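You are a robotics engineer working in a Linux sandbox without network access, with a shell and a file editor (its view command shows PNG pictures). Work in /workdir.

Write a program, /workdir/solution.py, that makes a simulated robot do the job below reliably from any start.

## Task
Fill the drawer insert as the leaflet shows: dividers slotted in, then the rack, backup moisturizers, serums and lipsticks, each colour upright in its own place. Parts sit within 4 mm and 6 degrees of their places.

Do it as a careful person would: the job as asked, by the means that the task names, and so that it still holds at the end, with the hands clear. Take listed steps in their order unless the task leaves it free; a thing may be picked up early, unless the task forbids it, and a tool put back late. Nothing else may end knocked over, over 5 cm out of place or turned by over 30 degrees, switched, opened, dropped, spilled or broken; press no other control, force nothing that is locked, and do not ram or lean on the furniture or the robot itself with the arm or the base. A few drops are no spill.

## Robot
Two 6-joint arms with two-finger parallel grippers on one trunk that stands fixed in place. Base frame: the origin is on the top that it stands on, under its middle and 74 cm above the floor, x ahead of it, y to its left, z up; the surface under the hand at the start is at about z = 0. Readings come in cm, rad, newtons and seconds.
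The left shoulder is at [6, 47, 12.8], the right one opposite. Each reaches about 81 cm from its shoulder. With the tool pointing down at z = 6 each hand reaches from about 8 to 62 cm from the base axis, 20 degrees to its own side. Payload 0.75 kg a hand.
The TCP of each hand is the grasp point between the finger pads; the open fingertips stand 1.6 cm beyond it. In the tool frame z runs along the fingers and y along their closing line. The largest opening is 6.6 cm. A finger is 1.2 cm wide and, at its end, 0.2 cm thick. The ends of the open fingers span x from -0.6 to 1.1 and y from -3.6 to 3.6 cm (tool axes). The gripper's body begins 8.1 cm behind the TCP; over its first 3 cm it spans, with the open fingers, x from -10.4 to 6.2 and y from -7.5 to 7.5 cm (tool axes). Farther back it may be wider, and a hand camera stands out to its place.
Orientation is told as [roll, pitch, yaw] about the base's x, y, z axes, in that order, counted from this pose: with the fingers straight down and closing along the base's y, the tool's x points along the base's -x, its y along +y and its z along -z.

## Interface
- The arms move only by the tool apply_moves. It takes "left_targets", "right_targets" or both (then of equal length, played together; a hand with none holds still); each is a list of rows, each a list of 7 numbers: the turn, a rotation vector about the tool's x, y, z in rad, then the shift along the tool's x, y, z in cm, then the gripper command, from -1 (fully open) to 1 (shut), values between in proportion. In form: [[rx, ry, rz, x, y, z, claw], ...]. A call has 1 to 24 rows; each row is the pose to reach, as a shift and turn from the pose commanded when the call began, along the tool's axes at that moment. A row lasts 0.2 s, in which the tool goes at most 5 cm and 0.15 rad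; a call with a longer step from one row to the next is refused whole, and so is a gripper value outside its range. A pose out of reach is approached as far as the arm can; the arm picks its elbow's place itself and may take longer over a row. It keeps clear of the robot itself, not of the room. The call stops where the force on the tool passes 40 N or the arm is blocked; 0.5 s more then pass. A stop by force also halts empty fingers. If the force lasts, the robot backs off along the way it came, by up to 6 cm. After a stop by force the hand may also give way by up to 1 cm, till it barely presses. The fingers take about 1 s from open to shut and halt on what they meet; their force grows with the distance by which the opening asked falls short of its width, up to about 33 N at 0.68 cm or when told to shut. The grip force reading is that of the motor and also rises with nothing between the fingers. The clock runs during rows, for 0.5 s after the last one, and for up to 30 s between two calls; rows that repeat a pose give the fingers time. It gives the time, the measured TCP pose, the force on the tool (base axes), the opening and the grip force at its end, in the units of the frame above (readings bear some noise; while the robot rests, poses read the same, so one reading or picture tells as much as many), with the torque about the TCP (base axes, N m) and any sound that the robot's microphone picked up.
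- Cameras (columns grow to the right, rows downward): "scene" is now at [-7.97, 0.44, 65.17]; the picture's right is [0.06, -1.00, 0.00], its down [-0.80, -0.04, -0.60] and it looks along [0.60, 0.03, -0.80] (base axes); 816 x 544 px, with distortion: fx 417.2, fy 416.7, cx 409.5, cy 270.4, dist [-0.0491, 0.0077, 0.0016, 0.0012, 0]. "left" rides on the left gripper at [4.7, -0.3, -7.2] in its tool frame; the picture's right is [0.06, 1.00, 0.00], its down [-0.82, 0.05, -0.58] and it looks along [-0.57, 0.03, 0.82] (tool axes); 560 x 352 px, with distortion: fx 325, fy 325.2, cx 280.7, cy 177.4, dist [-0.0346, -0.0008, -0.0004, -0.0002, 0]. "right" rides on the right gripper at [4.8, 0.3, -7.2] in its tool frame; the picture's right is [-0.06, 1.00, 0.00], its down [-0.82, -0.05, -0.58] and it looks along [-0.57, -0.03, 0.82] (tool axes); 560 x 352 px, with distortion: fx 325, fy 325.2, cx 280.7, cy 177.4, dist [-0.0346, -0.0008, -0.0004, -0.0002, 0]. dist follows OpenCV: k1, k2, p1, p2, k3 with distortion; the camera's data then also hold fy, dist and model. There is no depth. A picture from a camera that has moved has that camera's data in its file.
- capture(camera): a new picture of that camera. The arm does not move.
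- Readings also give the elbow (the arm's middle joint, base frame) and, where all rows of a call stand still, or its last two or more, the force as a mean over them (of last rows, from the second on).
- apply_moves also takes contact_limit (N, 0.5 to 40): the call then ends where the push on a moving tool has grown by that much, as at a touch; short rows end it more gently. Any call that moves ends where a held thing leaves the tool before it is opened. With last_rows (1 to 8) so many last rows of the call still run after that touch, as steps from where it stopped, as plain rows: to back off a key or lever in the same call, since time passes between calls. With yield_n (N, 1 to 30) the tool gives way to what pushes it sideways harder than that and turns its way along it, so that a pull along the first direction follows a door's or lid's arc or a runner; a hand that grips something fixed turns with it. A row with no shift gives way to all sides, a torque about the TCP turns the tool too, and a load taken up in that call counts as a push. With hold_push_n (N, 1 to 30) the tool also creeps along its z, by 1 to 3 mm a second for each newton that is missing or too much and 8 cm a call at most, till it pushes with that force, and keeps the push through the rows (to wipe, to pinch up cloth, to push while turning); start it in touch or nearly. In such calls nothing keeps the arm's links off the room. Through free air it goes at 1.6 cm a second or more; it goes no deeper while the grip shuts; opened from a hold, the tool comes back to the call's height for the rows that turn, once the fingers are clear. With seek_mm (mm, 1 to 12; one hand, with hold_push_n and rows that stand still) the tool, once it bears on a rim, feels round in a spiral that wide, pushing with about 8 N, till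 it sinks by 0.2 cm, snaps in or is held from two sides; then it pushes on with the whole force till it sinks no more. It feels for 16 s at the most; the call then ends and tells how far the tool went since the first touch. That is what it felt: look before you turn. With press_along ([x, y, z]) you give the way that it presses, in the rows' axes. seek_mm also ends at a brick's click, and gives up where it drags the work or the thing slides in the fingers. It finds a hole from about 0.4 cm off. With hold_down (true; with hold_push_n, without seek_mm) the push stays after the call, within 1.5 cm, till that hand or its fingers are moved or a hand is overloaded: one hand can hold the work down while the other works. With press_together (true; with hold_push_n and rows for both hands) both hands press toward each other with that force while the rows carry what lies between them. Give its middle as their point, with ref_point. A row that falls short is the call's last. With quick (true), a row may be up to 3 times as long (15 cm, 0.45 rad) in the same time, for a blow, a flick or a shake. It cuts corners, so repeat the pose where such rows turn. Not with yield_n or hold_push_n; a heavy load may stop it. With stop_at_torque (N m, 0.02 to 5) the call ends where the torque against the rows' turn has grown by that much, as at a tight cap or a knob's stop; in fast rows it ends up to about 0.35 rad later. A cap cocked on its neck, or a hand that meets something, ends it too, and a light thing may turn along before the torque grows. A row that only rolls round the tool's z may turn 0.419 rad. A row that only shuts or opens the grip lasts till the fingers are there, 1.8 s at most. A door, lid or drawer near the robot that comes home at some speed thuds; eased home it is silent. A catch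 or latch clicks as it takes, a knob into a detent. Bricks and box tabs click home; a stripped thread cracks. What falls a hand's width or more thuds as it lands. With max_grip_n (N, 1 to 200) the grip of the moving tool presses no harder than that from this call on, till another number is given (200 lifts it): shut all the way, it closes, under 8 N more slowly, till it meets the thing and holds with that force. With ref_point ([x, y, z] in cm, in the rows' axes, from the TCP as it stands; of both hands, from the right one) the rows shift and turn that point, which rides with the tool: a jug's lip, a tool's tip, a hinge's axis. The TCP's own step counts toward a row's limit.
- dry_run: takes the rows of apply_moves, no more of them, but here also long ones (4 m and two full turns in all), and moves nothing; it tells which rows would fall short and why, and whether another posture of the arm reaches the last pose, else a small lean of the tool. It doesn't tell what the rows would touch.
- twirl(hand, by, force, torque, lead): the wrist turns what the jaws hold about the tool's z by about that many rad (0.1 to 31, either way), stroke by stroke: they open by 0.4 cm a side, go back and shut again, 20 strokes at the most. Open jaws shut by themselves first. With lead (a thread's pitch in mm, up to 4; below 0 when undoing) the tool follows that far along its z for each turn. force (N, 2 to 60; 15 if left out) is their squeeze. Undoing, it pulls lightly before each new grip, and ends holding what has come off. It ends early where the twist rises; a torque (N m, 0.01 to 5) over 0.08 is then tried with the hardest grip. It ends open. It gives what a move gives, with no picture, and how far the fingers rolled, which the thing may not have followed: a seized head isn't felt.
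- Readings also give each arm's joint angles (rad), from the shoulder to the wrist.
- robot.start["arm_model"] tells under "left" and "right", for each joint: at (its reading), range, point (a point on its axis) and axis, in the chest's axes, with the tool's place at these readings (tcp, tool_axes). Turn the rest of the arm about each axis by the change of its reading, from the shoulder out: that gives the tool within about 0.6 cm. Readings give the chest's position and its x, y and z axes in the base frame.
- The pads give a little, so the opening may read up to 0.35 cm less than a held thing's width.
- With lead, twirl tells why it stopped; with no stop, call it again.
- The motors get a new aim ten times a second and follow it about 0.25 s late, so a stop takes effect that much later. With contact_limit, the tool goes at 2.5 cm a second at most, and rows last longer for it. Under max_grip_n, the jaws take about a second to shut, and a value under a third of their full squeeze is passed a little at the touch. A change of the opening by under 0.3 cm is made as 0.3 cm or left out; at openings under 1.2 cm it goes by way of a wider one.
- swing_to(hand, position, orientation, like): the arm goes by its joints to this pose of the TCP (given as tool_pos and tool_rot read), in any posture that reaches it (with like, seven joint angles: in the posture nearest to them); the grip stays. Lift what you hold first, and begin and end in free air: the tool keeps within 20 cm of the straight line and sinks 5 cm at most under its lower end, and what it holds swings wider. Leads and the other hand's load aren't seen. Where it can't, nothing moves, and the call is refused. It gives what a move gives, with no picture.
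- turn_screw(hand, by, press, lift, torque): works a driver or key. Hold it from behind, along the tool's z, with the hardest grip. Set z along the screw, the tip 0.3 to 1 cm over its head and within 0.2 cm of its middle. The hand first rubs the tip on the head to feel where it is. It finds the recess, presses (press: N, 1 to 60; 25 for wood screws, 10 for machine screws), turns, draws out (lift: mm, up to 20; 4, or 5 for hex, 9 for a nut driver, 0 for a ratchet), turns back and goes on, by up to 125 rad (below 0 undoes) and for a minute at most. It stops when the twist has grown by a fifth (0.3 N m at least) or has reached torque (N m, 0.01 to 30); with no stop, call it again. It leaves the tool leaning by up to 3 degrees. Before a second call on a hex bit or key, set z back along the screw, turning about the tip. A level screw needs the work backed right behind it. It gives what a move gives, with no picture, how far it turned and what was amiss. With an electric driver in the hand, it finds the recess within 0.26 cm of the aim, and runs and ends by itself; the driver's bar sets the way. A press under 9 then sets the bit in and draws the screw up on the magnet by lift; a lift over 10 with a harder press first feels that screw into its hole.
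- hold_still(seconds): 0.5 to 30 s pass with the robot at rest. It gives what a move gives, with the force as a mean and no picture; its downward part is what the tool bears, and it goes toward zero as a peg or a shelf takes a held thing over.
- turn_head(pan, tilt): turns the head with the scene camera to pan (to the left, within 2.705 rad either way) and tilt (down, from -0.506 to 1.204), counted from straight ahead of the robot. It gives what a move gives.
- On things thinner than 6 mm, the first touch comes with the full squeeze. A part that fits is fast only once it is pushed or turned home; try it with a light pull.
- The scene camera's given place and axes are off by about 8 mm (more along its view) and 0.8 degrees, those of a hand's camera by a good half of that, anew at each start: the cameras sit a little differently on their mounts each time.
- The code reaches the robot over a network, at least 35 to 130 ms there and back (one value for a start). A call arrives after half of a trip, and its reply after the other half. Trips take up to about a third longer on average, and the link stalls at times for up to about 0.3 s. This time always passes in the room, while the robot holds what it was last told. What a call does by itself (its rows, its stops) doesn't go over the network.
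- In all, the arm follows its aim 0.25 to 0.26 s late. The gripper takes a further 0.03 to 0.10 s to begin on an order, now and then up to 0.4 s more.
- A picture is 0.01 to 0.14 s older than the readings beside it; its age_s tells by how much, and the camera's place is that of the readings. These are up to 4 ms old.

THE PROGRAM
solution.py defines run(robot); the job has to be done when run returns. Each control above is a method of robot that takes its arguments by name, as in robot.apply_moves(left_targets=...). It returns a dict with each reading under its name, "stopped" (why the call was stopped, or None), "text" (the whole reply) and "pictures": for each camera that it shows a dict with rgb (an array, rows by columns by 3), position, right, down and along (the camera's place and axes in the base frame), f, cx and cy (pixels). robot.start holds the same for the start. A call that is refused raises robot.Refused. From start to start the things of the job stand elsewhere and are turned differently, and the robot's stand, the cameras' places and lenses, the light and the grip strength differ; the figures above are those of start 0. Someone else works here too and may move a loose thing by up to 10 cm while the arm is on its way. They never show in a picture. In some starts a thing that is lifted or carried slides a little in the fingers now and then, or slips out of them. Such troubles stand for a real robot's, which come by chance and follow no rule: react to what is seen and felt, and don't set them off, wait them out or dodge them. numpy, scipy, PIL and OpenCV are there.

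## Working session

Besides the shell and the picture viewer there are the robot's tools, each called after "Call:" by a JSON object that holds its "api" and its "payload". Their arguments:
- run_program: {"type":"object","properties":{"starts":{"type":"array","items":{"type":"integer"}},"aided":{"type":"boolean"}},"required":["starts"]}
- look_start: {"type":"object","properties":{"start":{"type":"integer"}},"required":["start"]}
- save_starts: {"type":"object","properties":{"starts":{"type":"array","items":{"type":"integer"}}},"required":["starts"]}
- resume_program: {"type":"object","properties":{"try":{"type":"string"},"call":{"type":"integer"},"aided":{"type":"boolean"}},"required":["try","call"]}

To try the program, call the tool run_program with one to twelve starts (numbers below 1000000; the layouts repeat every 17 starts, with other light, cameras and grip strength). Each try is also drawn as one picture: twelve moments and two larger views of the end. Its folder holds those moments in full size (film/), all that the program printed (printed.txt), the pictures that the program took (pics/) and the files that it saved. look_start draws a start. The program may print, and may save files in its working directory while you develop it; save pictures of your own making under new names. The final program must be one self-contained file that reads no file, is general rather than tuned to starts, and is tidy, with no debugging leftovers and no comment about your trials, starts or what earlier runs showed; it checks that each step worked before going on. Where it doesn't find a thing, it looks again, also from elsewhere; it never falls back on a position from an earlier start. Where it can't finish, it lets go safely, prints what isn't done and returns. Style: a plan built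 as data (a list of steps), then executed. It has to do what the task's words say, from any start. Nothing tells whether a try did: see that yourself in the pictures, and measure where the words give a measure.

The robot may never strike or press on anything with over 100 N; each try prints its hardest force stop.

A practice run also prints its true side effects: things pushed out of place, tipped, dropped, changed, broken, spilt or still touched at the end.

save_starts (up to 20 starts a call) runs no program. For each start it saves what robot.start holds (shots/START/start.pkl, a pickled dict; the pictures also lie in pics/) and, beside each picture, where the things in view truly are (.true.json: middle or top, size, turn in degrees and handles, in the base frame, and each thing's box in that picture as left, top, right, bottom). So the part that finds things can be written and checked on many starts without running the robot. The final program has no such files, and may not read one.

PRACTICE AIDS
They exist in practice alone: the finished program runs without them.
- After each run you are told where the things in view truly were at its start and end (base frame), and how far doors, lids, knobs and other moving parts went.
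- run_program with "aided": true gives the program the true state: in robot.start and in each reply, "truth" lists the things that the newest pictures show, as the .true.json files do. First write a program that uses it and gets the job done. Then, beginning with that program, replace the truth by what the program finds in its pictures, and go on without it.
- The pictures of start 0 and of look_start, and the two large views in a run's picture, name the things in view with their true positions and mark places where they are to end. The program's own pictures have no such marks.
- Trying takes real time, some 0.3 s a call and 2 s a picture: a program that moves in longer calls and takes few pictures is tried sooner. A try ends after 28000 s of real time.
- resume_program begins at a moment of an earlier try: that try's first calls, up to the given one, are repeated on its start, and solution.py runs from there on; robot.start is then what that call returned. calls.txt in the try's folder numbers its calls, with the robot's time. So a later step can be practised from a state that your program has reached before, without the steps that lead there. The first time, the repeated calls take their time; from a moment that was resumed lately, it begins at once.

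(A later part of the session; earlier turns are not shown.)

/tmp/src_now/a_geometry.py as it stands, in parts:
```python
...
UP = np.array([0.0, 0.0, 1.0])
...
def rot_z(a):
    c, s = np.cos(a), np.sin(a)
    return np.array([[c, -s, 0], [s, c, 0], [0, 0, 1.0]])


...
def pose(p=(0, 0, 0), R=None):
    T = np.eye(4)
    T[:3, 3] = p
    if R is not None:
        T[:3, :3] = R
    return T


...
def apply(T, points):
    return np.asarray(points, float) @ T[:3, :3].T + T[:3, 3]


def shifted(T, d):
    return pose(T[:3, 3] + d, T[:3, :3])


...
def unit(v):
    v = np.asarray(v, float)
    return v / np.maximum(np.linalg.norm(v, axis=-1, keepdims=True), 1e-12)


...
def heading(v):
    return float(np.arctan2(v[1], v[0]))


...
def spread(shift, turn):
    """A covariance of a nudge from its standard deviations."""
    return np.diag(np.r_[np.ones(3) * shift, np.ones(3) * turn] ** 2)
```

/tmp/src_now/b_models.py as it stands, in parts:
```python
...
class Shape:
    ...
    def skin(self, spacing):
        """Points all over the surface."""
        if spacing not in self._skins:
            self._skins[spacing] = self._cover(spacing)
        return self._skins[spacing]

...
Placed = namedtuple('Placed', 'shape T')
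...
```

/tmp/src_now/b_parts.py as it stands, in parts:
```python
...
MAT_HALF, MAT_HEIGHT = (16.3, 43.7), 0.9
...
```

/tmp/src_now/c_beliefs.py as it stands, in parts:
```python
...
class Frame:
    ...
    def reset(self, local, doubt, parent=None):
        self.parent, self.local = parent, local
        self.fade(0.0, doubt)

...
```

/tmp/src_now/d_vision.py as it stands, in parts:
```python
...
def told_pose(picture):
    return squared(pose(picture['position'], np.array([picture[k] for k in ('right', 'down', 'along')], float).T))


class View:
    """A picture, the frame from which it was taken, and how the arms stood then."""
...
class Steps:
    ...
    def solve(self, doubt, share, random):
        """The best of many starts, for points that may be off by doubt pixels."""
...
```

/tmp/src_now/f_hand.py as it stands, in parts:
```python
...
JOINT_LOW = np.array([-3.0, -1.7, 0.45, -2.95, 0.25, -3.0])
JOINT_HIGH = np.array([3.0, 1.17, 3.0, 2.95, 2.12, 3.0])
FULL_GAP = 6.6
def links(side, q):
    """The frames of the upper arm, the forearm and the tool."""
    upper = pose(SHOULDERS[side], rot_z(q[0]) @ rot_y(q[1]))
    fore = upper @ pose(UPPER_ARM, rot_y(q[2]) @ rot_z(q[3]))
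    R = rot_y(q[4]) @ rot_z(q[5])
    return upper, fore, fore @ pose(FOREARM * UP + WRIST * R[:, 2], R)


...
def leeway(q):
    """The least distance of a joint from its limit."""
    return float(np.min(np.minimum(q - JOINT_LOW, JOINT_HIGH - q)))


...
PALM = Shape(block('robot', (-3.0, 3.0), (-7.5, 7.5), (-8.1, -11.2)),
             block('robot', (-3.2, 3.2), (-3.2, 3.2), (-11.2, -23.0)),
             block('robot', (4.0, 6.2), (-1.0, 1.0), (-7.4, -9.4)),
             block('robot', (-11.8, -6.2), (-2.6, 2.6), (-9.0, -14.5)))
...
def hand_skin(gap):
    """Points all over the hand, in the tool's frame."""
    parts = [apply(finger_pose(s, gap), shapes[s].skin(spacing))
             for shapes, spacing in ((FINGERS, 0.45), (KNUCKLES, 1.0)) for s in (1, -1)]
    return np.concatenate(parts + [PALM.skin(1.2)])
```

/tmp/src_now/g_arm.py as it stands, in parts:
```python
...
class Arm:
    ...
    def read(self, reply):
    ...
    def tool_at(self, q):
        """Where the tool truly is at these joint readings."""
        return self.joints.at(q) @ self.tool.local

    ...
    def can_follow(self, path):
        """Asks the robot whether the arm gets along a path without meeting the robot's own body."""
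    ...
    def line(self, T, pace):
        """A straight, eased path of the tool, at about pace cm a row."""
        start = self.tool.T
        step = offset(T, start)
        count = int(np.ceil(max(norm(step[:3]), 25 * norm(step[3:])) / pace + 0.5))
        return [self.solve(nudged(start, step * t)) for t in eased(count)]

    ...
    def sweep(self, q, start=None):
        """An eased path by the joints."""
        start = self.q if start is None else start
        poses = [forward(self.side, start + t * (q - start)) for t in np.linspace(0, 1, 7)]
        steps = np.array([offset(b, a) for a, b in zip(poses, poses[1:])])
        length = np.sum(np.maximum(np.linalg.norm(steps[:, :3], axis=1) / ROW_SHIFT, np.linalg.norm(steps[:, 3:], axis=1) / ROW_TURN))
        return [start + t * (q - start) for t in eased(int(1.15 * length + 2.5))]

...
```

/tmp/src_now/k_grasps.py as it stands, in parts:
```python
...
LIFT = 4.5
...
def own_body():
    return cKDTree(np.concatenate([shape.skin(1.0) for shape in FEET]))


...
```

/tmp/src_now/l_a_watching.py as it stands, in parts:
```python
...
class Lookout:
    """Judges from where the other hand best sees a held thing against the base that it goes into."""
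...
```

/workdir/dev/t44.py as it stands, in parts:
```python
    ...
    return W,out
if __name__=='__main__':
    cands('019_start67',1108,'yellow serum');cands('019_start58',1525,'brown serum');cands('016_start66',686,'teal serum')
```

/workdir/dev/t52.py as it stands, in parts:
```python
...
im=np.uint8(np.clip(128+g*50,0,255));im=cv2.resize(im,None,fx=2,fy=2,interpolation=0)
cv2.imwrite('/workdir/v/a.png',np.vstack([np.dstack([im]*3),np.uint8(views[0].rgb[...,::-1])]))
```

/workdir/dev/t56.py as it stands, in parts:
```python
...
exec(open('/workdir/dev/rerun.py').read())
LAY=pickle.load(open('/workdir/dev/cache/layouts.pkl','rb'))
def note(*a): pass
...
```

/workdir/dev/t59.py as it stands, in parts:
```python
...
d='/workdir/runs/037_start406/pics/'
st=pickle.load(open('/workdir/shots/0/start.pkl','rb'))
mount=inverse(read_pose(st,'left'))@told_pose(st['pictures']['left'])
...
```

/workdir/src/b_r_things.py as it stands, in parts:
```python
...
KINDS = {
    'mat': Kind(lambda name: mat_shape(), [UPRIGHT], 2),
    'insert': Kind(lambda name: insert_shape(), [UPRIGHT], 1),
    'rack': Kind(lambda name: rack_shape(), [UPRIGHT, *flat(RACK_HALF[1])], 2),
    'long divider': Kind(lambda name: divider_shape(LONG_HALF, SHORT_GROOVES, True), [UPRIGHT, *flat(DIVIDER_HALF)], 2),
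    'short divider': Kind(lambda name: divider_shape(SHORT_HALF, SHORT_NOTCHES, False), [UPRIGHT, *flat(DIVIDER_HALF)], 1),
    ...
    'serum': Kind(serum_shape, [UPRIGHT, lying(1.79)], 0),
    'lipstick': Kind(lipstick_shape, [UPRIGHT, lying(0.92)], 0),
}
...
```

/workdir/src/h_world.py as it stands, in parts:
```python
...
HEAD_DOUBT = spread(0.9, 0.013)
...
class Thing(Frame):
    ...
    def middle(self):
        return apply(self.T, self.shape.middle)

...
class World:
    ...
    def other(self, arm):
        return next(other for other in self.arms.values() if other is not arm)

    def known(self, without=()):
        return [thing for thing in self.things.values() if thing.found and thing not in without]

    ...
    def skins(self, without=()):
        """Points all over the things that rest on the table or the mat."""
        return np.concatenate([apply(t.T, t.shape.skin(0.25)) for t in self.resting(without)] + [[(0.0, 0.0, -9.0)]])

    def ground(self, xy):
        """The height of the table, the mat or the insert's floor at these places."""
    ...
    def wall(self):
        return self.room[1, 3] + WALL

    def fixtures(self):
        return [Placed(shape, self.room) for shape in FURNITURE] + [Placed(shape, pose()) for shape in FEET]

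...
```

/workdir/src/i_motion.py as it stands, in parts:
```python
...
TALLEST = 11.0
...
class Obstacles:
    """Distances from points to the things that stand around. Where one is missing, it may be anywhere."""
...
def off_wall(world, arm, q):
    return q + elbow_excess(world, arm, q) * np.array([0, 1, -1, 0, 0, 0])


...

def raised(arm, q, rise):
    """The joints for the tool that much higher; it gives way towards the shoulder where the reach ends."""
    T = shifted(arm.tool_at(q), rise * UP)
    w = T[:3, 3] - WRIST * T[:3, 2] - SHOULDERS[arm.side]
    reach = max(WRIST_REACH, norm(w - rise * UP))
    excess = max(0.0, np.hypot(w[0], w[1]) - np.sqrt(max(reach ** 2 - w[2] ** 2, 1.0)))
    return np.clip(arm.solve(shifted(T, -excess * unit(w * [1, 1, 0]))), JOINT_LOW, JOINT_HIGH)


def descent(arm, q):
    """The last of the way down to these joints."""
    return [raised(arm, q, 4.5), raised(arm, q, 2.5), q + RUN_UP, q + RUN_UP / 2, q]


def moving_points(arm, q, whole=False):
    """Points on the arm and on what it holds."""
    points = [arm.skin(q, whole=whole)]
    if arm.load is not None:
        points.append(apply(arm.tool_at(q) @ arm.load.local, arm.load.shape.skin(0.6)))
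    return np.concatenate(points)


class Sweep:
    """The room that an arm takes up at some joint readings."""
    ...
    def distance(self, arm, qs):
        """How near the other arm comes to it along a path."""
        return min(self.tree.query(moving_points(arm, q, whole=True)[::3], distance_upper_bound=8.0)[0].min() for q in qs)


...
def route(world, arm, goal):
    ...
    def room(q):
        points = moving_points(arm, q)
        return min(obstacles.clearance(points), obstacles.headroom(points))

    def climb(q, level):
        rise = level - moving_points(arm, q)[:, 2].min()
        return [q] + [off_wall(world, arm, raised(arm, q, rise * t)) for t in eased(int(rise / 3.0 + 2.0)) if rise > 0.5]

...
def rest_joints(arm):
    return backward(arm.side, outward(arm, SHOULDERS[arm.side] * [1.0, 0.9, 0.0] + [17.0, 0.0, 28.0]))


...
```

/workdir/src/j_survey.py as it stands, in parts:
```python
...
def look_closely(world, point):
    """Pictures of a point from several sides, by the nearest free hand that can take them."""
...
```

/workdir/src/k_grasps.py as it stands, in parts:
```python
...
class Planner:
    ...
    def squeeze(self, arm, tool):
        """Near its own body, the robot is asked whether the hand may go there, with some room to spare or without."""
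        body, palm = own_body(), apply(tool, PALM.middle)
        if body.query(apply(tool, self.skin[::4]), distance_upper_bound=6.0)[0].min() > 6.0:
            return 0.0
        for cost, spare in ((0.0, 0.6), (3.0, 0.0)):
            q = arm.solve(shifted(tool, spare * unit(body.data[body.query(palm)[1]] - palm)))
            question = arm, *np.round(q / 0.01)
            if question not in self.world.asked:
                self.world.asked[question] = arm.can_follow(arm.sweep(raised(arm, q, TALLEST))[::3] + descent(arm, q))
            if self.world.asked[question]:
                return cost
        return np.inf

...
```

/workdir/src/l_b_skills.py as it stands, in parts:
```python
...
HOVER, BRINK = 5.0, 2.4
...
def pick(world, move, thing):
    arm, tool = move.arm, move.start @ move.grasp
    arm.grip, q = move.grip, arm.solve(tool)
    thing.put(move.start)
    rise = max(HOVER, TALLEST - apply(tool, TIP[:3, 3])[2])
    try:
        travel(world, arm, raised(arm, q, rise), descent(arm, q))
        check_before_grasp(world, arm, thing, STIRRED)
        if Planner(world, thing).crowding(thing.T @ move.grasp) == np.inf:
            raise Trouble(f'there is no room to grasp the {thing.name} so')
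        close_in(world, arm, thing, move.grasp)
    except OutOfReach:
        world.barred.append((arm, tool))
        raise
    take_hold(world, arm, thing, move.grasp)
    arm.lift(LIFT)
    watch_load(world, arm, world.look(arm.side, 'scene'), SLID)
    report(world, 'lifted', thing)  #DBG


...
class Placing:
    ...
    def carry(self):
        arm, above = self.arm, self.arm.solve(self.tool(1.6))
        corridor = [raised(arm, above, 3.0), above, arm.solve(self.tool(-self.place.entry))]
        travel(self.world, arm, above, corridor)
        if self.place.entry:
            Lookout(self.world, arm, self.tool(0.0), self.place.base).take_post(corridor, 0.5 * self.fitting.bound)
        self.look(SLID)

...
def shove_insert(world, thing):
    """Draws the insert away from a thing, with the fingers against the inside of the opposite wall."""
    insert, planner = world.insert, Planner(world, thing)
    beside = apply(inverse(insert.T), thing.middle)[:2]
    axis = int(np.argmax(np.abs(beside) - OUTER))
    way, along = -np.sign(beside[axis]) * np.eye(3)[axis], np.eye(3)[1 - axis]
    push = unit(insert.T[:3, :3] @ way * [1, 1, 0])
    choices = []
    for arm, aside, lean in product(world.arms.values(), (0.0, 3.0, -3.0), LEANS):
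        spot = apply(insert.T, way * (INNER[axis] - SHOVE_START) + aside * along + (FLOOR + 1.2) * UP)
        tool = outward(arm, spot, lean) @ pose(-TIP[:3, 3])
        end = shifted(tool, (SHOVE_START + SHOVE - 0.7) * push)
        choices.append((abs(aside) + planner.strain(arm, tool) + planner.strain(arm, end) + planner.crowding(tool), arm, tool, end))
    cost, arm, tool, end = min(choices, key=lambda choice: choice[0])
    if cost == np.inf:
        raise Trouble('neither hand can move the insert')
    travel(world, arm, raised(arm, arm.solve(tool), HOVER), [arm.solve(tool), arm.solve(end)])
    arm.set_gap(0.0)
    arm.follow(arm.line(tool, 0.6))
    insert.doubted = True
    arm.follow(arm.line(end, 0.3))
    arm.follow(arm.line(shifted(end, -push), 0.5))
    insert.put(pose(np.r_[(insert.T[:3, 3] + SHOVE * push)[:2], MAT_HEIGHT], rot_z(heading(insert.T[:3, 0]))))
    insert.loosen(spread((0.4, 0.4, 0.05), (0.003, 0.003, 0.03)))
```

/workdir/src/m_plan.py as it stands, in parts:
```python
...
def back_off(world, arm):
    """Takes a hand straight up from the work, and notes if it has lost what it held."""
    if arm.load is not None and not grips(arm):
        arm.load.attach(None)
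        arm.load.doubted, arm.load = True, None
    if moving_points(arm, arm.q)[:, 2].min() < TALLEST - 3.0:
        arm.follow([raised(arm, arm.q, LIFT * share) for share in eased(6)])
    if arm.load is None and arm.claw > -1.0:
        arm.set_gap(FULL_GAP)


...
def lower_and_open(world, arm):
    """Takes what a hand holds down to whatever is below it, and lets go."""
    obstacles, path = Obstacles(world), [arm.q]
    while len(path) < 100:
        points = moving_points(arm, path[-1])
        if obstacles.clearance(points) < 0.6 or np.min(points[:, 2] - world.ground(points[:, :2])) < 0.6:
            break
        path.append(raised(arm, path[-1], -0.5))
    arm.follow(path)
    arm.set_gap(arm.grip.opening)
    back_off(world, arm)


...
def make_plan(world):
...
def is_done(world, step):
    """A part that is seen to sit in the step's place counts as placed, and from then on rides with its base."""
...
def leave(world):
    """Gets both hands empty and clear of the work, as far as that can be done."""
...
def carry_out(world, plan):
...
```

```bash
cd /workdir; export OMP_NUM_THREADS=1; python3 - <<'E'
import re
def sub(f,a,b,n=1):
    s=open(f).read();assert s.count(a)>=1,(f,a);s=s.replace(a,b);open(f,'w').write(s)
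sub('src/i_motion.py','''def raised(arm, q, rise):
    """The joints for the tool that much higher; it gives way towards the shoulder where the reach ends."""''','''def raised(world, arm, q, rise):
    """The joints for the tool that much higher. It gives way inward where the reach ends, and outward to spare the wall."""''')
sub('src/i_motion.py','''    return np.clip(arm.solve(shifted(T, -excess * unit(w * [1, 1, 0]))), JOINT_LOW, JOINT_HIGH)''','''    return off_wall(world, arm, np.clip(arm.solve(shifted(T, -excess * unit(w * [1, 1, 0]))), JOINT_LOW, JOINT_HIGH))''')
sub('src/i_motion.py','def descent(arm, q):','def descent(world, arm, q):')
sub('src/i_motion.py','[raised(arm, q, 4.5), raised(arm, q, 2.5),','[raised(world, arm, q, 4.5), raised(world, arm, q, 2.5),')
sub('src/i_motion.py','off_wall(world, arm, raised(arm, q, rise * t))','raised(world, arm, q, rise * t)')
sub('src/k_grasps.py','''            if question not in self.world.asked:
                self.world.asked[question] = arm.can_follow(arm.sweep(raised(arm, q, TALLEST))[::3] + descent(arm, q))
            if self.world.asked[question]:''','''            if question not in world.asked:
                world.asked[question] = arm.can_follow(arm.sweep(raised(world, arm, q, TALLEST))[::3] + descent(world, arm, q))
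            if world.asked[question]:''')
sub('src/k_grasps.py','body, palm = own_body(), apply(tool, PALM.middle)','world, body, palm = self.world, own_body(), apply(tool, PALM.middle)')
sub('src/l_b_skills.py','raised(arm, q, rise), descent(arm, q))','raised(world, arm, q, rise), descent(world, arm, q))')
sub('src/l_b_skills.py','[raised(arm, above, 3.0)','[raised(self.world, arm, above, 3.0)')
sub('src/l_b_skills.py','raised(arm, arm.solve(tool), HOVER)','raised(world, arm, arm.solve(tool), HOVER)')
sub('src/m_plan.py','raised(arm, arm.q, LIFT * share)','raised(world, arm, arm.q, LIFT * share)')
sub('src/m_plan.py','raised(arm, path[-1], -0.5)','raised(world, arm, path[-1], -0.5)')
E
grep -n "raised(\|descent(" src/*.py dev/debug.py dev/x_*.py; sed -n 1,45p src/d_vision.py; cat dev/t53.py | head -20; grep -h "DRY" runs/036_*/notes.txt | cut -c1-220 | awk '{$1="";print}' | sort | uniq -c | sort -rn | head -8
```

```text
src/i_motion.py:49:def raised(world, arm, q, rise):
src/i_motion.py:58:def descent(world, arm, q):
src/i_motion.py:60:    return [raised(world, arm, q, 4.5), raised(world, arm, q, 2.5), q + RUN_UP, q + RUN_UP / 2, q]
src/i_motion.py:108:        return [q] + [raised(world, arm, q, rise * t) for t in eased(int(rise / 3.0 + 2.0)) if rise > 0.5]
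src/k_grasps.py:114:                world.asked[question] = arm.can_follow(arm.sweep(raised(world, arm, q, TALLEST))[::3] + descent(world, arm, q))
src/l_b_skills.py:69:        travel(world, arm, raised(world, arm, q, rise), descent(world, arm, q))
src/l_b_skills.py:197:        corridor = [raised(self.world, arm, above, 3.0), above, arm.solve(self.tool(-self.place.entry))]
src/l_b_skills.py:283:    travel(world, arm, raised(world, arm, arm.solve(tool), HOVER), [arm.solve(tool), arm.solve(end)])
src/m_plan.py:18:        arm.follow([raised(world, arm, arm.q, LIFT * share) for share in eased(6)])
src/m_plan.py:43:        path.append(raised(world, arm, path[-1], -0.5))
dev/x_probe2.py:6:        q=np.array(q);ok=arm.can_follow(arm.sweep(raised(arm, q, TALLEST))[::3] + [raised(arm, q, LIFT), q + RUN_UP, q]);o.append(f'{n} {ok}')
# ----------------------------------------------------------------------------
# Pictures, and fitting the models' edges to them
# ----------------------------------------------------------------------------


def told_pose(picture):
    return squared(pose(picture['position'], np.array([picture[k] for k in ('right', 'down', 'along')], float).T))


class View:
    """A picture, the frame from which it was taken, and how the arms stood then."""

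    def __init__(self, picture, frame, camera=None, postures=None):
        self.frame, self.camera, self.postures = frame, camera, postures
        self.rgb = np.asarray(picture['rgb'], np.float32)
        self.smooth = cv2.GaussianBlur(self.rgb, (0, 0), 0.6)
        self.size = np.array(self.rgb.shape[1::-1])
        self.focal = np.array([picture['f'], picture.get('fy', picture['f'])], float)
        self.centre = np.array([picture['cx'], picture['cy']], float)
        self.dist = np.array(picture.get('dist', np.zeros(5)), float)

    @property
    def T(self):
        return self.frame.T

    def _bend(self, xy):
        k1, k2, p1, p2, k3 = self.dist
        x, y = xy[..., 0], xy[..., 1]
        r2 = np.minimum(x * x + y * y, 3.0)
        k = 1 + r2 * (k1 + r2 * (k2 + r2 * k3))
        return np.stack([x * k + 2 * p1 * x * y + p2 * (r2 + 2 * x * x),
                         y * k + p1 * (r2 + 2 * y * y) + 2 * p2 * x * y], -1)

    def project(self, points):
        """Pixels and depths of points of the base frame."""
        c = apply(inverse(self.T), points)
        z = c[..., 2]
        return self._bend(c[..., :2] / np.maximum(z, 0.3)[..., None]) * self.focal + self.centre, z

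    def rays(self, pixels):
        want = (np.asarray(pixels, float) - self.centre) / self.focal
        xy = want.copy()
        for _ in range(6):
            xy += want - self._bend(xy)
        return unit(np.concatenate([xy, np.ones_like(xy[..., :1])], -1)) @ self.T[:3, :3].T
"""mat and insert from the start pictures"""
exec(open('/workdir/dev/lib.py').read())
L=[]
def note(*a):
    if a[0]=='SEARCH': L.append(a)
for n in sys.argv[1:]:
    st=pickle.load(open(f'/workdir/shots/{n}/start.pkl','rb'))
    class R:
        start=st
        class Refused(Exception): pass
        def capture(s,camera): return st
    W=World(R());W.head.reset(told_pose(st['pictures']['scene']),HEAD_DOUBT);L.clear()
    v=W.look('scene');miss=W.find([W.mat,W.insert],v)
    tr=json.load(open(f'/workdir/shots/{n}/pics/000_scene.true.json'));tr=tr['things'] if isinstance(tr,dict) else tr
    i=[t for t in tr if t['name']=='drawer insert']
    rgb=v[0].rgb[200:480,150:650]
    print(n,[t.name for t in miss],'mat',[(a[2].round(1).tolist(),round(a[3],2)) for a in L if a[1]=='mat'],'insert',(W.insert.middle-i[0]['centre']).round(1) if i else '?',L[-1][4] if len(L[-1])>4 else '','mean',rgb.mean((0,1)).round(),'glare %.2f'%(rgb.min(2)>238).mean(),'%.2f'%(rgb.max(2)>250).mean(),flush=True)
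    500  DRY left every row is in reach
    323  DRY right every row is in reach
      5  DRY left left hand would fall short: row 9, 10, 11, 12, 13 (row 9: the arm would meet the robot's body; short by 0.6 cm and 0.0 rad; no clear posture reaches the last pose from here)
      5  DRY left left hand would fall short: row 11, 12, 13, 14 (row 11: the arm would meet the robot's body; short by 2.3 cm and 0.0 rad; no clear posture reaches the last pose from here)
      4  DRY left left hand would fall short: row 9, 10, 11, 12, 13 (row 9: the arm would meet the robot's body; short by 0.7 cm and 0.0 rad; no clear posture reaches the last pose from here)
      4  DRY left left hand would fall short: row 10, 11, 12, 13, 14 (row 10: the arm would meet the robot's body; short by 0.4 cm and 0.0 rad; no clear posture reaches the last pose from here)
      3  DRY left left hand would fall short: row 9, 10, 11, 12, 13 (row 9: the arm would meet the robot's body; short by 0.8 cm and 0.0 rad; no clear posture reaches the last pose from here)
      3  DRY left left hand would fall short: row 9, 10, 11, 12, 13 (row 9: the arm would meet the robot's body; short by 0.4 cm and 0.0 rad; no clear posture reaches the last pose from here)
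```

```bash
cd /workdir; export OMP_NUM_THREADS=1; cat > dev/synth.py <<'E'
"""synth.py SEED..: the plan carried out on made-up layouts with perfect sight and arms. SEED<17: the real layout"""
exec(open('/workdir/dev/lib.py').read())
import traceback
LAY=pickle.load(open('/workdir/dev/cache/layouts.pkl','rb'))
ST=pickle.load(open('/workdir/shots/0/start.pkl','rb'))
LOG=[];MIN={};CUR={'w':None,'what':''}
def note(*a):
    if a[0]=='MOVE' and os.environ.get('V'): print(*a)
def report(*a): pass
def checkpoint(world,what): CUR['what']=what
class R:
    start=ST
    class Refused(Exception): pass
def low(key,v):
    if v<MIN.get(key,(1e9,))[0]: MIN[key]=(round(float(v),2),CUR['what'],'<'.join(f.name for f in traceback.extract_stack()[-3:-7:-1]))
def follow(self,path):
    w=CUR['w'];path=list(path)
    ob=Obstacles(w);other=Sweep(w.other(self),[w.other(self).q]);last=self.q
    for q in path:
        if np.abs(q-last).max()<0.03 and q is not path[-1]: continue
        last=q
        u=links(self.side,q)[0];pts=moving_points(self,q)
        low('elbow',w.wall-apply(u,30*UP)[1]);low('wall',w.wall-pts[:,1].max());low('limit',leeway(q))
        low('fixed',ob.fixed.query(pts,distance_upper_bound=3)[0].min(initial=3));low('arms',other.distance(self,[q]))
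        hand=self.skin(q);low('things',ob.tree.query(hand[hand[:,2]<13],distance_upper_bound=3)[0].min(initial=3)+(9 if self.gap<self.grip.opening else 0) if self.grip else 9)
    if path: self.joints.q=self.aim=np.array(path[-1])
def set_gap(self,gap):
    self.claw=1-2*gap/FULL_GAP;self.gap=gap if gap>0 else self.grip.width-0.1
def can_follow(self,path):
    return all(own_body().query(apply(self.tool_at(q),hand_skin(self.gap))[::4],distance_upper_bound=3)[0].min()>0.6 for q in path[-5:])
Arm.follow,Arm.set_gap,Arm.can_follow=follow,set_gap,can_follow
World.look=lambda s,*c:[View(ST['pictures'][k],s.head,k,{}) for k in c]
def weigh(s,views,thing,others,guesses): thing.put(guesses[0][0]);return 0.9
World.weigh=weigh;World.judge=World.review=World.fit=lambda *a,**k:None;World.check_way_round=lambda *a:False
World.support=lambda *a,**k:np.ones(100)
def search(world,things):
    for t in things:
        look_closely(world,t.middle);t.doubted=False
if not os.environ.get('POST'): Lookout.take_post=lambda *a:None;Lookout.__init__=lambda *a:None
_transfer=transfer
def transfer(world,thing,move):
    LOG.append(thing.name);_transfer(world,thing,move)
def make(seed):
    rng=np.random.default_rng(seed);w=World(R());CUR['w']=w
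    k=seed if seed<17 else int(rng.choice(list(range(17))+[4,15]*2));base=LAY[k][2]
    w.head.reset(told_pose(ST['pictures']['scene']),HEAD_DOUBT)
    def put(t,T): t.reset(T,spread(0.1,0.01));t.found=True
    loose=[t for t in w.things.values() if t.kind in('rack','jar','serum','lipstick') and seed>=17]
    for t in w.things.values():
        if t not in loose: put(t,base[t.name])
    w.room=pose(w.mat.T[:3,3]);w.unexplored=False;dy=w.room[1,3]-5.3
    U=rng.uniform
    def stand(t,xy,yaw,lie,gap):
        s=KINDS[t.kind].stances[int(lie)];Rm=rot_z(yaw)@s.R;m=Rm@t.shape.middle
        T=pose((xy[0]-m[0],xy[1]-m[1],s.lift),Rm);pts=apply(T,t.shape.skin(0.8));foot=pts[pts[:,2]<pts[:,2].min()+.3]
        g=w.ground(foot[:,:2])
        if np.ptp(g)>.1 and t.kind!='rack' or g.max()>1.3*MAT_HEIGHT or pts[:,1].max()>w.wall-1 or pts[:,0].min()<3: return None
        T[2,3]+=g.max();pts[:,2]+=g.max()
        if pts[:,2].min()<MAT_HEIGHT and np.any(w.ground(pts[:,:2])>pts[:,2]+.05): return None
        o=np.concatenate([w.skins([t])]+[apply(T_,sh.skin(1.)) for sh,T_ in w.fixtures()])
        return T if cKDTree(o[o[:,2]<12][:,:2]).query(pts[:,:2])[0].min()>gap else None
    for t in loose:
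        for n in range(400):
            gap=2.0 if n<200 else 1.0;lie=False;yaw=U(-np.pi,np.pi)
            if t.kind=='rack': xy=(U(20,40),U(-42,-28)+dy);yaw=rng.choice([U(-.3,.3),yaw]);gap=1.0
            elif t.kind=='jar': xy=(U(21,47.5),U(26,50)+dy)
            elif t.kind=='serum':
                p=U()
                if p<.72: xy=(U(20,47),U(24,50)+dy)
                elif p<.86: xy=(U(11,16),U(20,42)+dy);lie=True;yaw=rng.choice([-1,1])*np.pi/2+U(-.5,.5);gap=.3
                elif p<.92: xy=(U(19,46),U(53,57)+dy);lie=True;yaw=rng.choice([0,np.pi])+U(-.3,.3);gap=.5
                else: xy=(U(8,16),U(10,28)+dy)
            elif t.name.startswith('red'): xy=(U(9,26),U(-27,10)+dy);lie=U()<.3;gap=1.5
            else: xy=(U(15,45),U(-43,-11)+dy);lie=U()<.1
            T=stand(t,xy,yaw,lie,gap)
            if T is not None: put(t,T);break
        else: raise RuntimeError('no room')
    if loose and U()<.6:
        t=loose[rng.integers(len(loose))];lie=t.T[2,2]<.5
        for n in range(100):
            a=U(0,7);T=stand(t,t.middle[:2]+U(5,10)*np.array([np.cos(a),np.sin(a)]),heading(t.T[:3,2] if lie else t.T[:3,0]),lie,1.0)
            if T is not None: put(t,T);break
    for arm in w.arms.values(): arm.joints.q=arm.aim=rest_joints(arm)
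    return w,k
def draw_layout(w,f):
    im=np.full((70*8,135*8,3),255,np.uint8)
    def px(P): return np.c_[(68-P[:,1])*8,(65-P[:,0])*8].astype(int)
    for t,c in [(Placed(s,T),(90,90,90)) for s,T in w.fixtures()]+[(t,(220,220,220) if t is w.mat else (200,80,0)) for t in w.known()]:
        P=apply(t.T,t.shape.skin(.3));P=P[P[:,2]<13]
        for p in px(P): cv2.circle(im,tuple(map(int,p)),1,c,-1)
    for t in w.known():
        if not KINDS[t.kind].turns: cv2.putText(im,t.name,tuple(map(int,px(t.middle[None])[0]+(-25,0))),0,.4,(0,0,255),1)
    cv2.line(im,(int((68-w.wall)*8),0),(int((68-w.wall)*8),560),(0,0,0),2);cv2.imwrite(f,im)
if __name__=='__main__':
  for seed in map(int,sys.argv[1:]):
    t0=time.time();LOG.clear();MIN.clear();w,k=make(seed);where={t.name:(t.middle.round(1).tolist(),t.T[2,2]<.5) for t in w.known()}
    if os.environ.get('DRAW'): draw_layout(w,'/workdir/v/a.png');continue
    plan=make_plan(w)
    try: carry_out(w,plan)
    except Trouble as e: print(e)
    leave(w);left=[s.part for s in plan if not is_done(w,s)]
    print('SEED',seed,'base',k,'LEFT' if left else 'ok',[(n,where.get(n)) for n in left],'moves',len(LOG),'%.0f s'%(time.time()-t0),{k:v[0] for k,v in MIN.items()},flush=True)
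    for key,lim in dict(elbow=4.3,wall=1.0,limit=0.0,fixed=.4,arms=1.7,things=.15).items():
        if MIN[key][0]<lim: print('   LOW',key,MIN[key],flush=True)
E
(timeout 500 python3 dev/synth.py 15 17 18 > /tmp/s1.log 2>&1 &) ; timeout 500 python3 dev/synth.py 4 19 20 > /tmp/s2.log 2>&1; sleep 5; cat /tmp/s1.log /tmp/s2.log
```

```text
SEED 15 base 15 ok [] moves 21 65 s {'elbow': 5.0, 'wall': 2.57, 'limit': 0.0, 'fixed': 1.5, 'things': 0.2, 'arms': 4.01}
teal serum: no clear way for the left arm
SEED 17 base 15 ok [] moves 21 68 s {'elbow': 5.0, 'wall': 2.69, 'limit': 0.09, 'fixed': 2.18, 'things': 0.2, 'arms': 5.03}
SEED 4 base 4 ok [] moves 20 53 s {'elbow': 5.0, 'wall': 3.47, 'limit': 0.16, 'fixed': 2.27, 'things': 0.25, 'arms': 6.35}
SEED 19 base 12 ok [] moves 22 85 s {'elbow': 5.07, 'wall': 1.98, 'limit': 0.0, 'fixed': 2.09, 'things': 0.56}
Traceback (most recent call last):
  File "/workdir/dev/synth.py", line 104, in <module>
    if MIN[key][0]<lim: print('   LOW',key,MIN[key],flush=True)
       ~~~^^^^^
KeyError: 'arms'
```

```bash
cd /workdir; export OMP_NUM_THREADS=1; sed -i 's/if MIN\[key\]\[0\]<lim/if MIN.get(key,(9,))[0]<lim/' dev/synth.py; pkill -f synth.py; (python3 dev/synth.py $(seq 18 2 66) > /tmp/s1.log 2>&1 &) ; (python3 dev/synth.py $(seq 21 2 67) > /tmp/s2.log 2>&1 &); sleep 570; cat /tmp/s1.log /tmp/s2.log
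```

```text
SEED 18 base 15 ok [] moves 20 59 s {'elbow': 5.41, 'wall': 3.31, 'limit': 0.16, 'fixed': 2.64, 'things': 0.2, 'arms': 4.01}
SEED 20 base 15 ok [] moves 21 60 s {'elbow': 5.0, 'wall': 2.98, 'limit': 0.08, 'fixed': 2.64, 'things': 0.2, 'arms': 4.01}
SEED 22 base 16 ok [] moves 22 62 s {'elbow': 5.36, 'wall': 5.54, 'limit': 0.14, 'fixed': 1.84, 'things': 0.41}
black serum: no clear way for the left arm
SEED 24 base 8 ok [] moves 23 83 s {'elbow': 6.83, 'wall': 3.78, 'limit': 0.16, 'fixed': 2.82, 'things': 0.6}
SEED 26 base 15 ok [] moves 20 63 s {'elbow': 5.07, 'wall': 2.37, 'limit': 0.16, 'fixed': 1.34, 'things': 0.2, 'arms': 4.01}
yellow serum: no clear way for the left arm
SEED 28 base 13 ok [] moves 23 83 s {'elbow': 6.65, 'wall': 1.82, 'limit': 0.16, 'fixed': 2.7, 'things': 0.6}
SEED 30 base 2 ok [] moves 23 77 s {'elbow': 8.66, 'wall': 2.93, 'limit': 0.08, 'fixed': 2.05, 'things': 0.6, 'arms': 5.45}
teal serum: no clear way for the left arm
teal serum: no clear way for the left arm
SEED 32 base 15 ok [] moves 23 72 s {'elbow': 5.0, 'wall': 1.89, 'limit': 0.16, 'fixed': 2.62, 'things': 0.2, 'arms': 5.03}
SEED 21 base 6 ok [] moves 21 69 s {'elbow': 10.66, 'wall': 8.46, 'limit': 0.16, 'fixed': 2.86, 'things': 0.48, 'arms': 7.73}
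SEED 23 base 0 ok [] moves 22 70 s {'elbow': 6.11, 'wall': 5.35, 'limit': 0.0, 'fixed': 1.17, 'things': 0.41}
yellow serum: no clear way for the left arm
yellow serum: no clear way for the left arm
SEED 25 base 10 ok [] moves 24 78 s {'elbow': 5.84, 'wall': 4.22, 'limit': 0.0, 'fixed': 1.33, 'things': 0.6}
SEED 27 base 0 ok [] moves 22 78 s {'elbow': 7.8, 'wall': 7.81, 'limit': 0.08, 'fixed': 2.48, 'things': 0.6}
black serum: no clear way for the left arm
SEED 29 base 4 ok [] moves 23 80 s {'elbow': 5.0, 'wall': 1.82, 'limit': 0.12, 'fixed': 1.32, 'things': 0.34}
teal serum: no clear way for the left arm
teal serum: no clear way for the left arm
SEED 31 base 11 ok [] moves 24 88 s {'elbow': 8.45, 'wall': 3.02, 'limit': 0.0, 'fixed': 2.37, 'things': 0.55, 'arms': 6.95}
rack: no clear way for the right arm
yellow serum: no clear way for the left arm
SEED 33 base 15 ok [] moves 22 62 s {'elbow': 5.02, 'wall': 3.15, 'limit': 0.08, 'fixed': 0.96, 'things': 0.2, 'arms': 4.01}
```

```bash
cd /workdir; export OMP_NUM_THREADS=1; cat > /tmp/b.py <<'E'
import glob,os,cv2,numpy as np,sys
# scene pictures that were taken alone (arms at rest)
out=[]
for run in sys.argv[1:]:
    fs=sorted(glob.glob(f'/workdir/runs/{run}/pics/*.png'),key=lambda f:int(os.path.basename(f).split('_')[0]))
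    ns={int(os.path.basename(f).split('_')[0]):f for f in fs}
    alone=[n for n,f in ns.items() if 'scene' in f and n-1 not in ns and n>0]
    print(run,alone)
    for n in alone[2:]:
        im=cv2.imread(ns[n])[150:470,120:700];cv2.putText(im,f'{run} {n}',(5,20),0,.6,(0,255,255),2);out.append(im)
while len(out)%3: out.append(0*out[0])
cv2.imwrite('/workdir/v/a.png',np.vstack([np.hstack(out[k:k+3]) for k in range(0,len(out),3)]))
E
python3 /tmp/b.py 037_start402 037_start403 037_start405
```

```text
037_start402 [3, 7, 69, 134, 152, 781, 789, 810, 844, 853, 881]
037_start403 [3, 7, 69, 158, 920]
037_start405 [3, 7, 68, 174, 272, 855]
```

View /workdir/v/a.png

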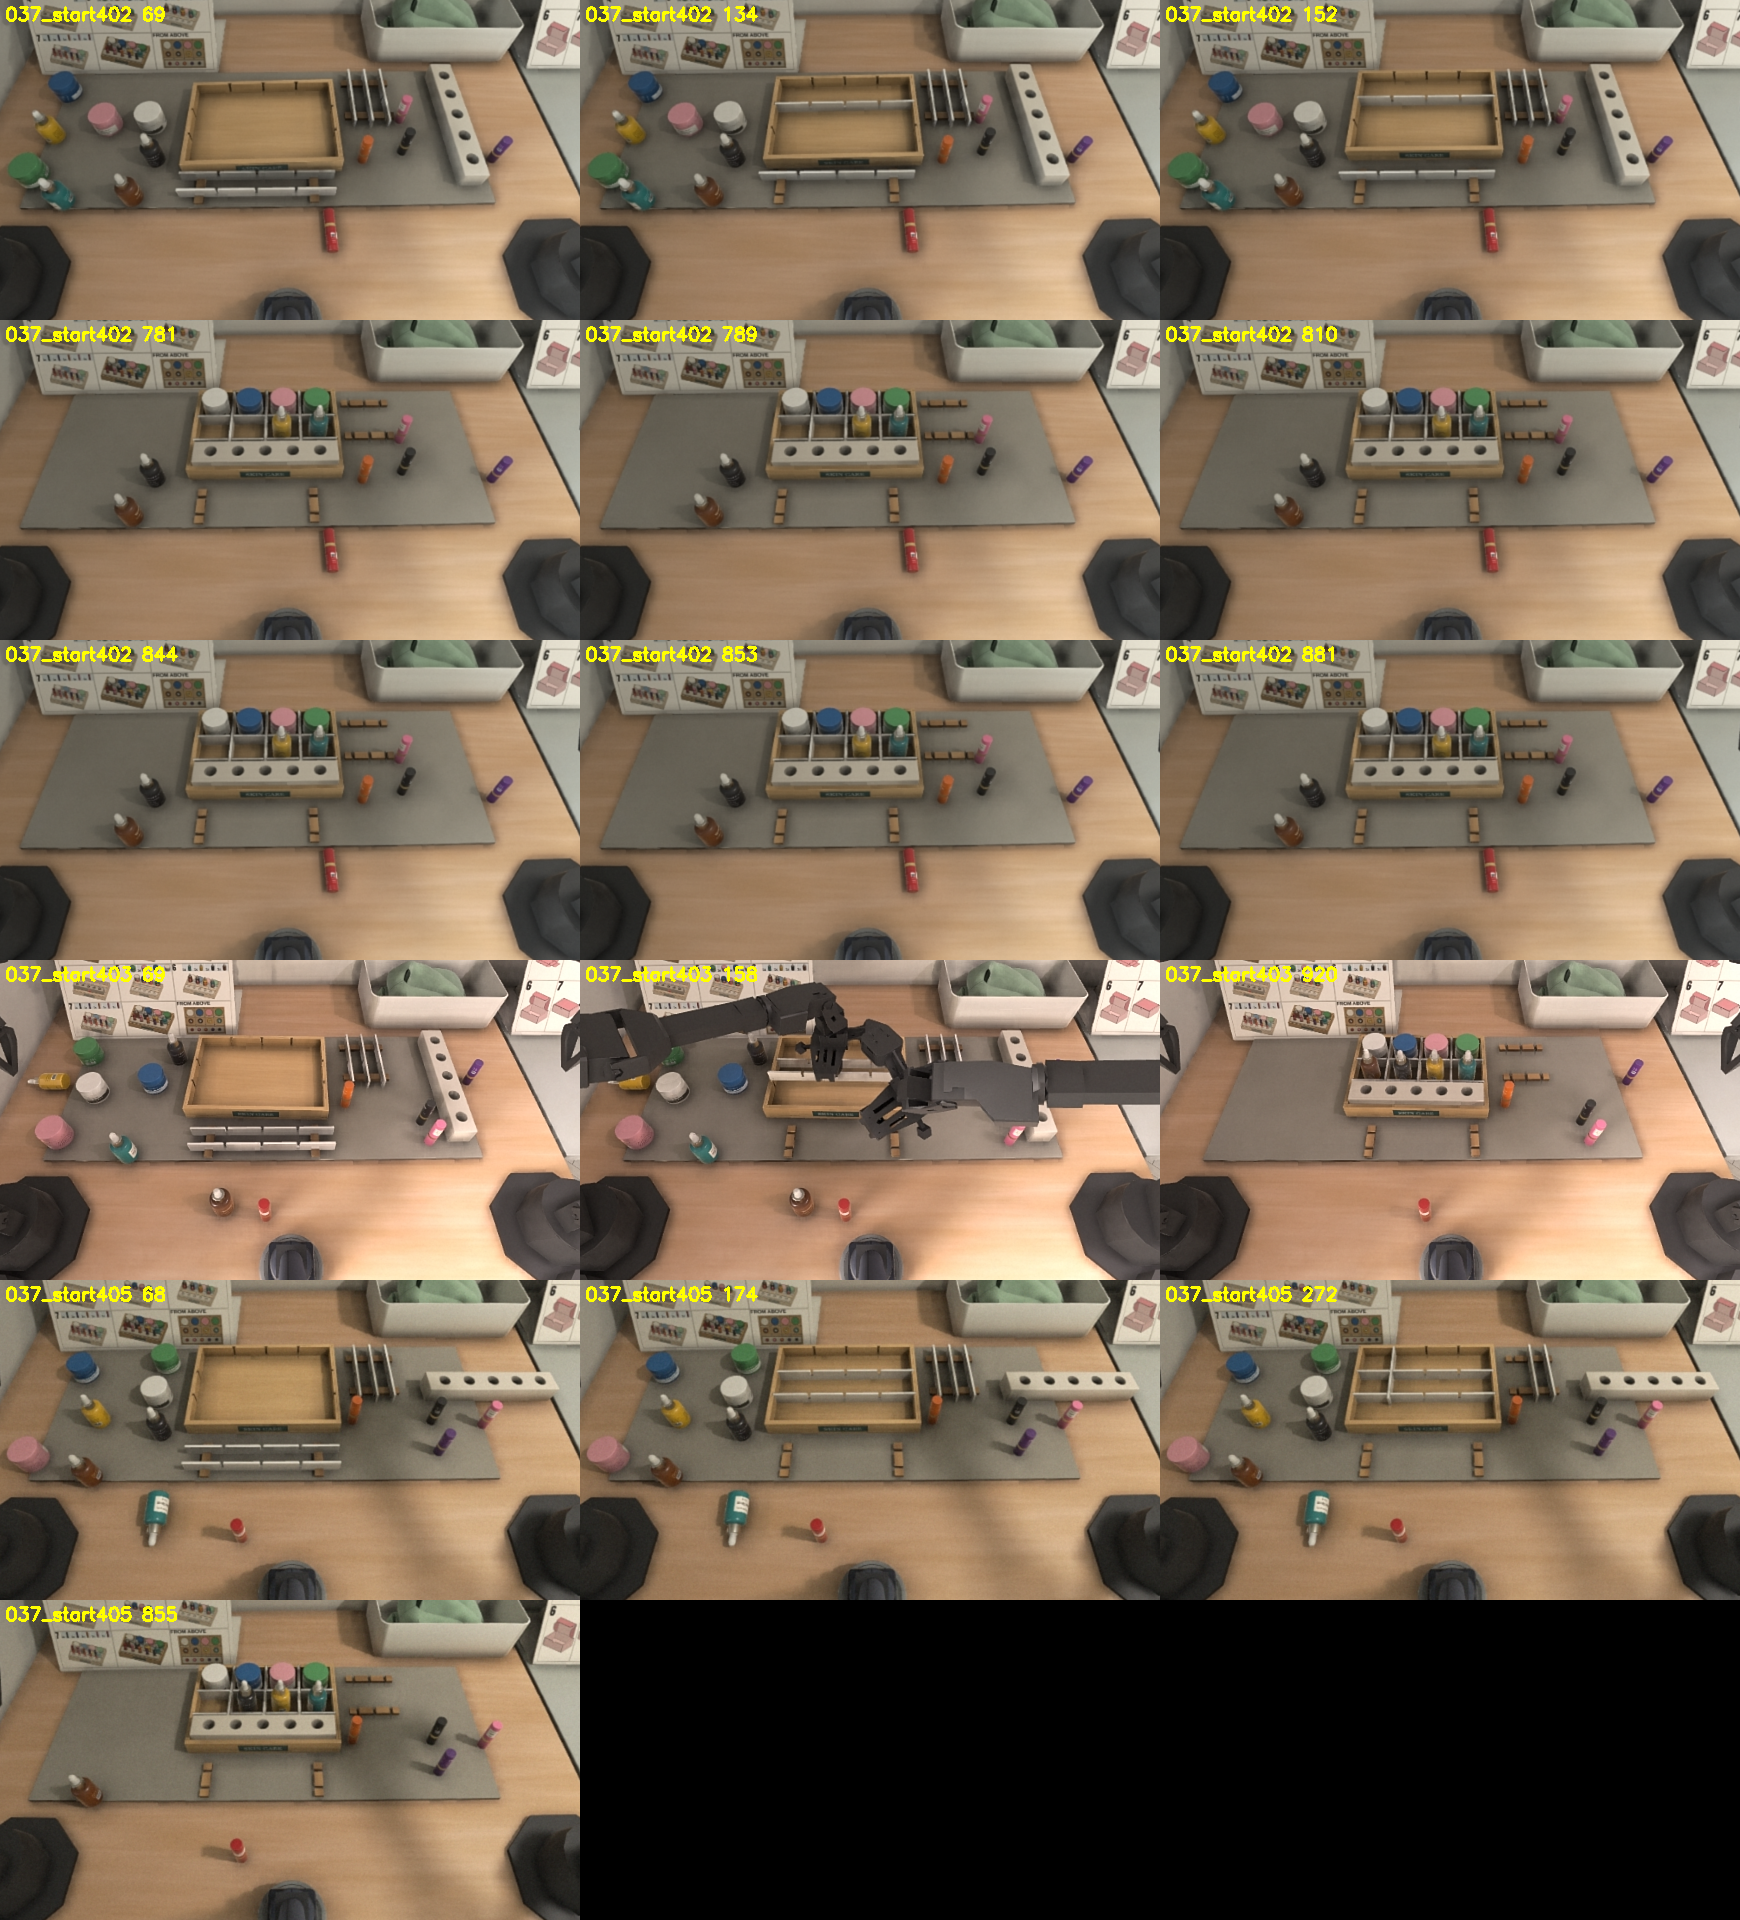

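```bash
cd /workdir; export OMP_NUM_THREADS=1; ls runs/037_start402/pics | grep png | awk -F_ '$1>725 && $1<905' | sort -n | tr '\n' ' '; cat > /tmp/c.py <<'E'
import glob,os,cv2,numpy as np,sys
run=sys.argv[1];out=[]
for n in sys.argv[2:]:
    f=glob.glob(f'/workdir/runs/{run}/pics/{int(n):03d}_*.png')[0];im=cv2.imread(f)
    im=im[130:482,150:710].copy() if 'scene' in f else im[::-1,::-1].copy()
    cv2.putText(im,os.path.basename(f),(5,20),0,.6,(0,255,255),2);out.append(cv2.resize(im,(448,282),interpolation=cv2.INTER_AREA))
while len(out)%4: out.append(0*out[0])
cv2.imwrite('/workdir/v/a.png',np.vstack([np.hstack(out[k:k+4]) for k in range(0,len(out),4)]))
E
cp /tmp/c.py dev/pics.py
```

```text
726_right.png 727_scene.png 732_left.png 733_scene.png 737_left.png 738_scene.png 742_left.png 743_scene.png 746_left.png 747_right.png 748_scene.png 751_left.png 752_right.png 753_scene.png 756_left.png 757_right.png 758_scene.png 760_left.png 761_right.png 762_scene.png 766_left.png 767_right.png 768_scene.png 771_left.png 772_scene.png 775_left.png 776_scene.png 781_scene.png 784_left.png 787_left.png 789_scene.png 792_left.png 795_left.png 798_left.png 802_right.png 805_right.png 808_right.png 810_scene.png 813_left.png 816_left.png 817_scene.png 820_left.png 823_left.png 826_left.png 829_left.png 833_right.png 836_right.png 839_right.png 842_right.png 844_scene.png 847_left.png 850_left.png 851_scene.png 853_scene.png 856_left.png 859_left.png 860_scene.png 863_left.png 866_left.png 869_left.png 873_right.png 876_right.png 879_right.png 881_scene.png 884_left.png 887_left.png 888_scene.png 891_left.png 892_scene.png 896_left.png 897_scene.png 901_left.png 902_scene.png 
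```

```bash
cd /workdir; export OMP_NUM_THREADS=1; python3 dev/pics.py 037_start402 766 767 768 771 775 784 787 813 816 847 850 856 859 884 887 891
```

```text
(no output)
```

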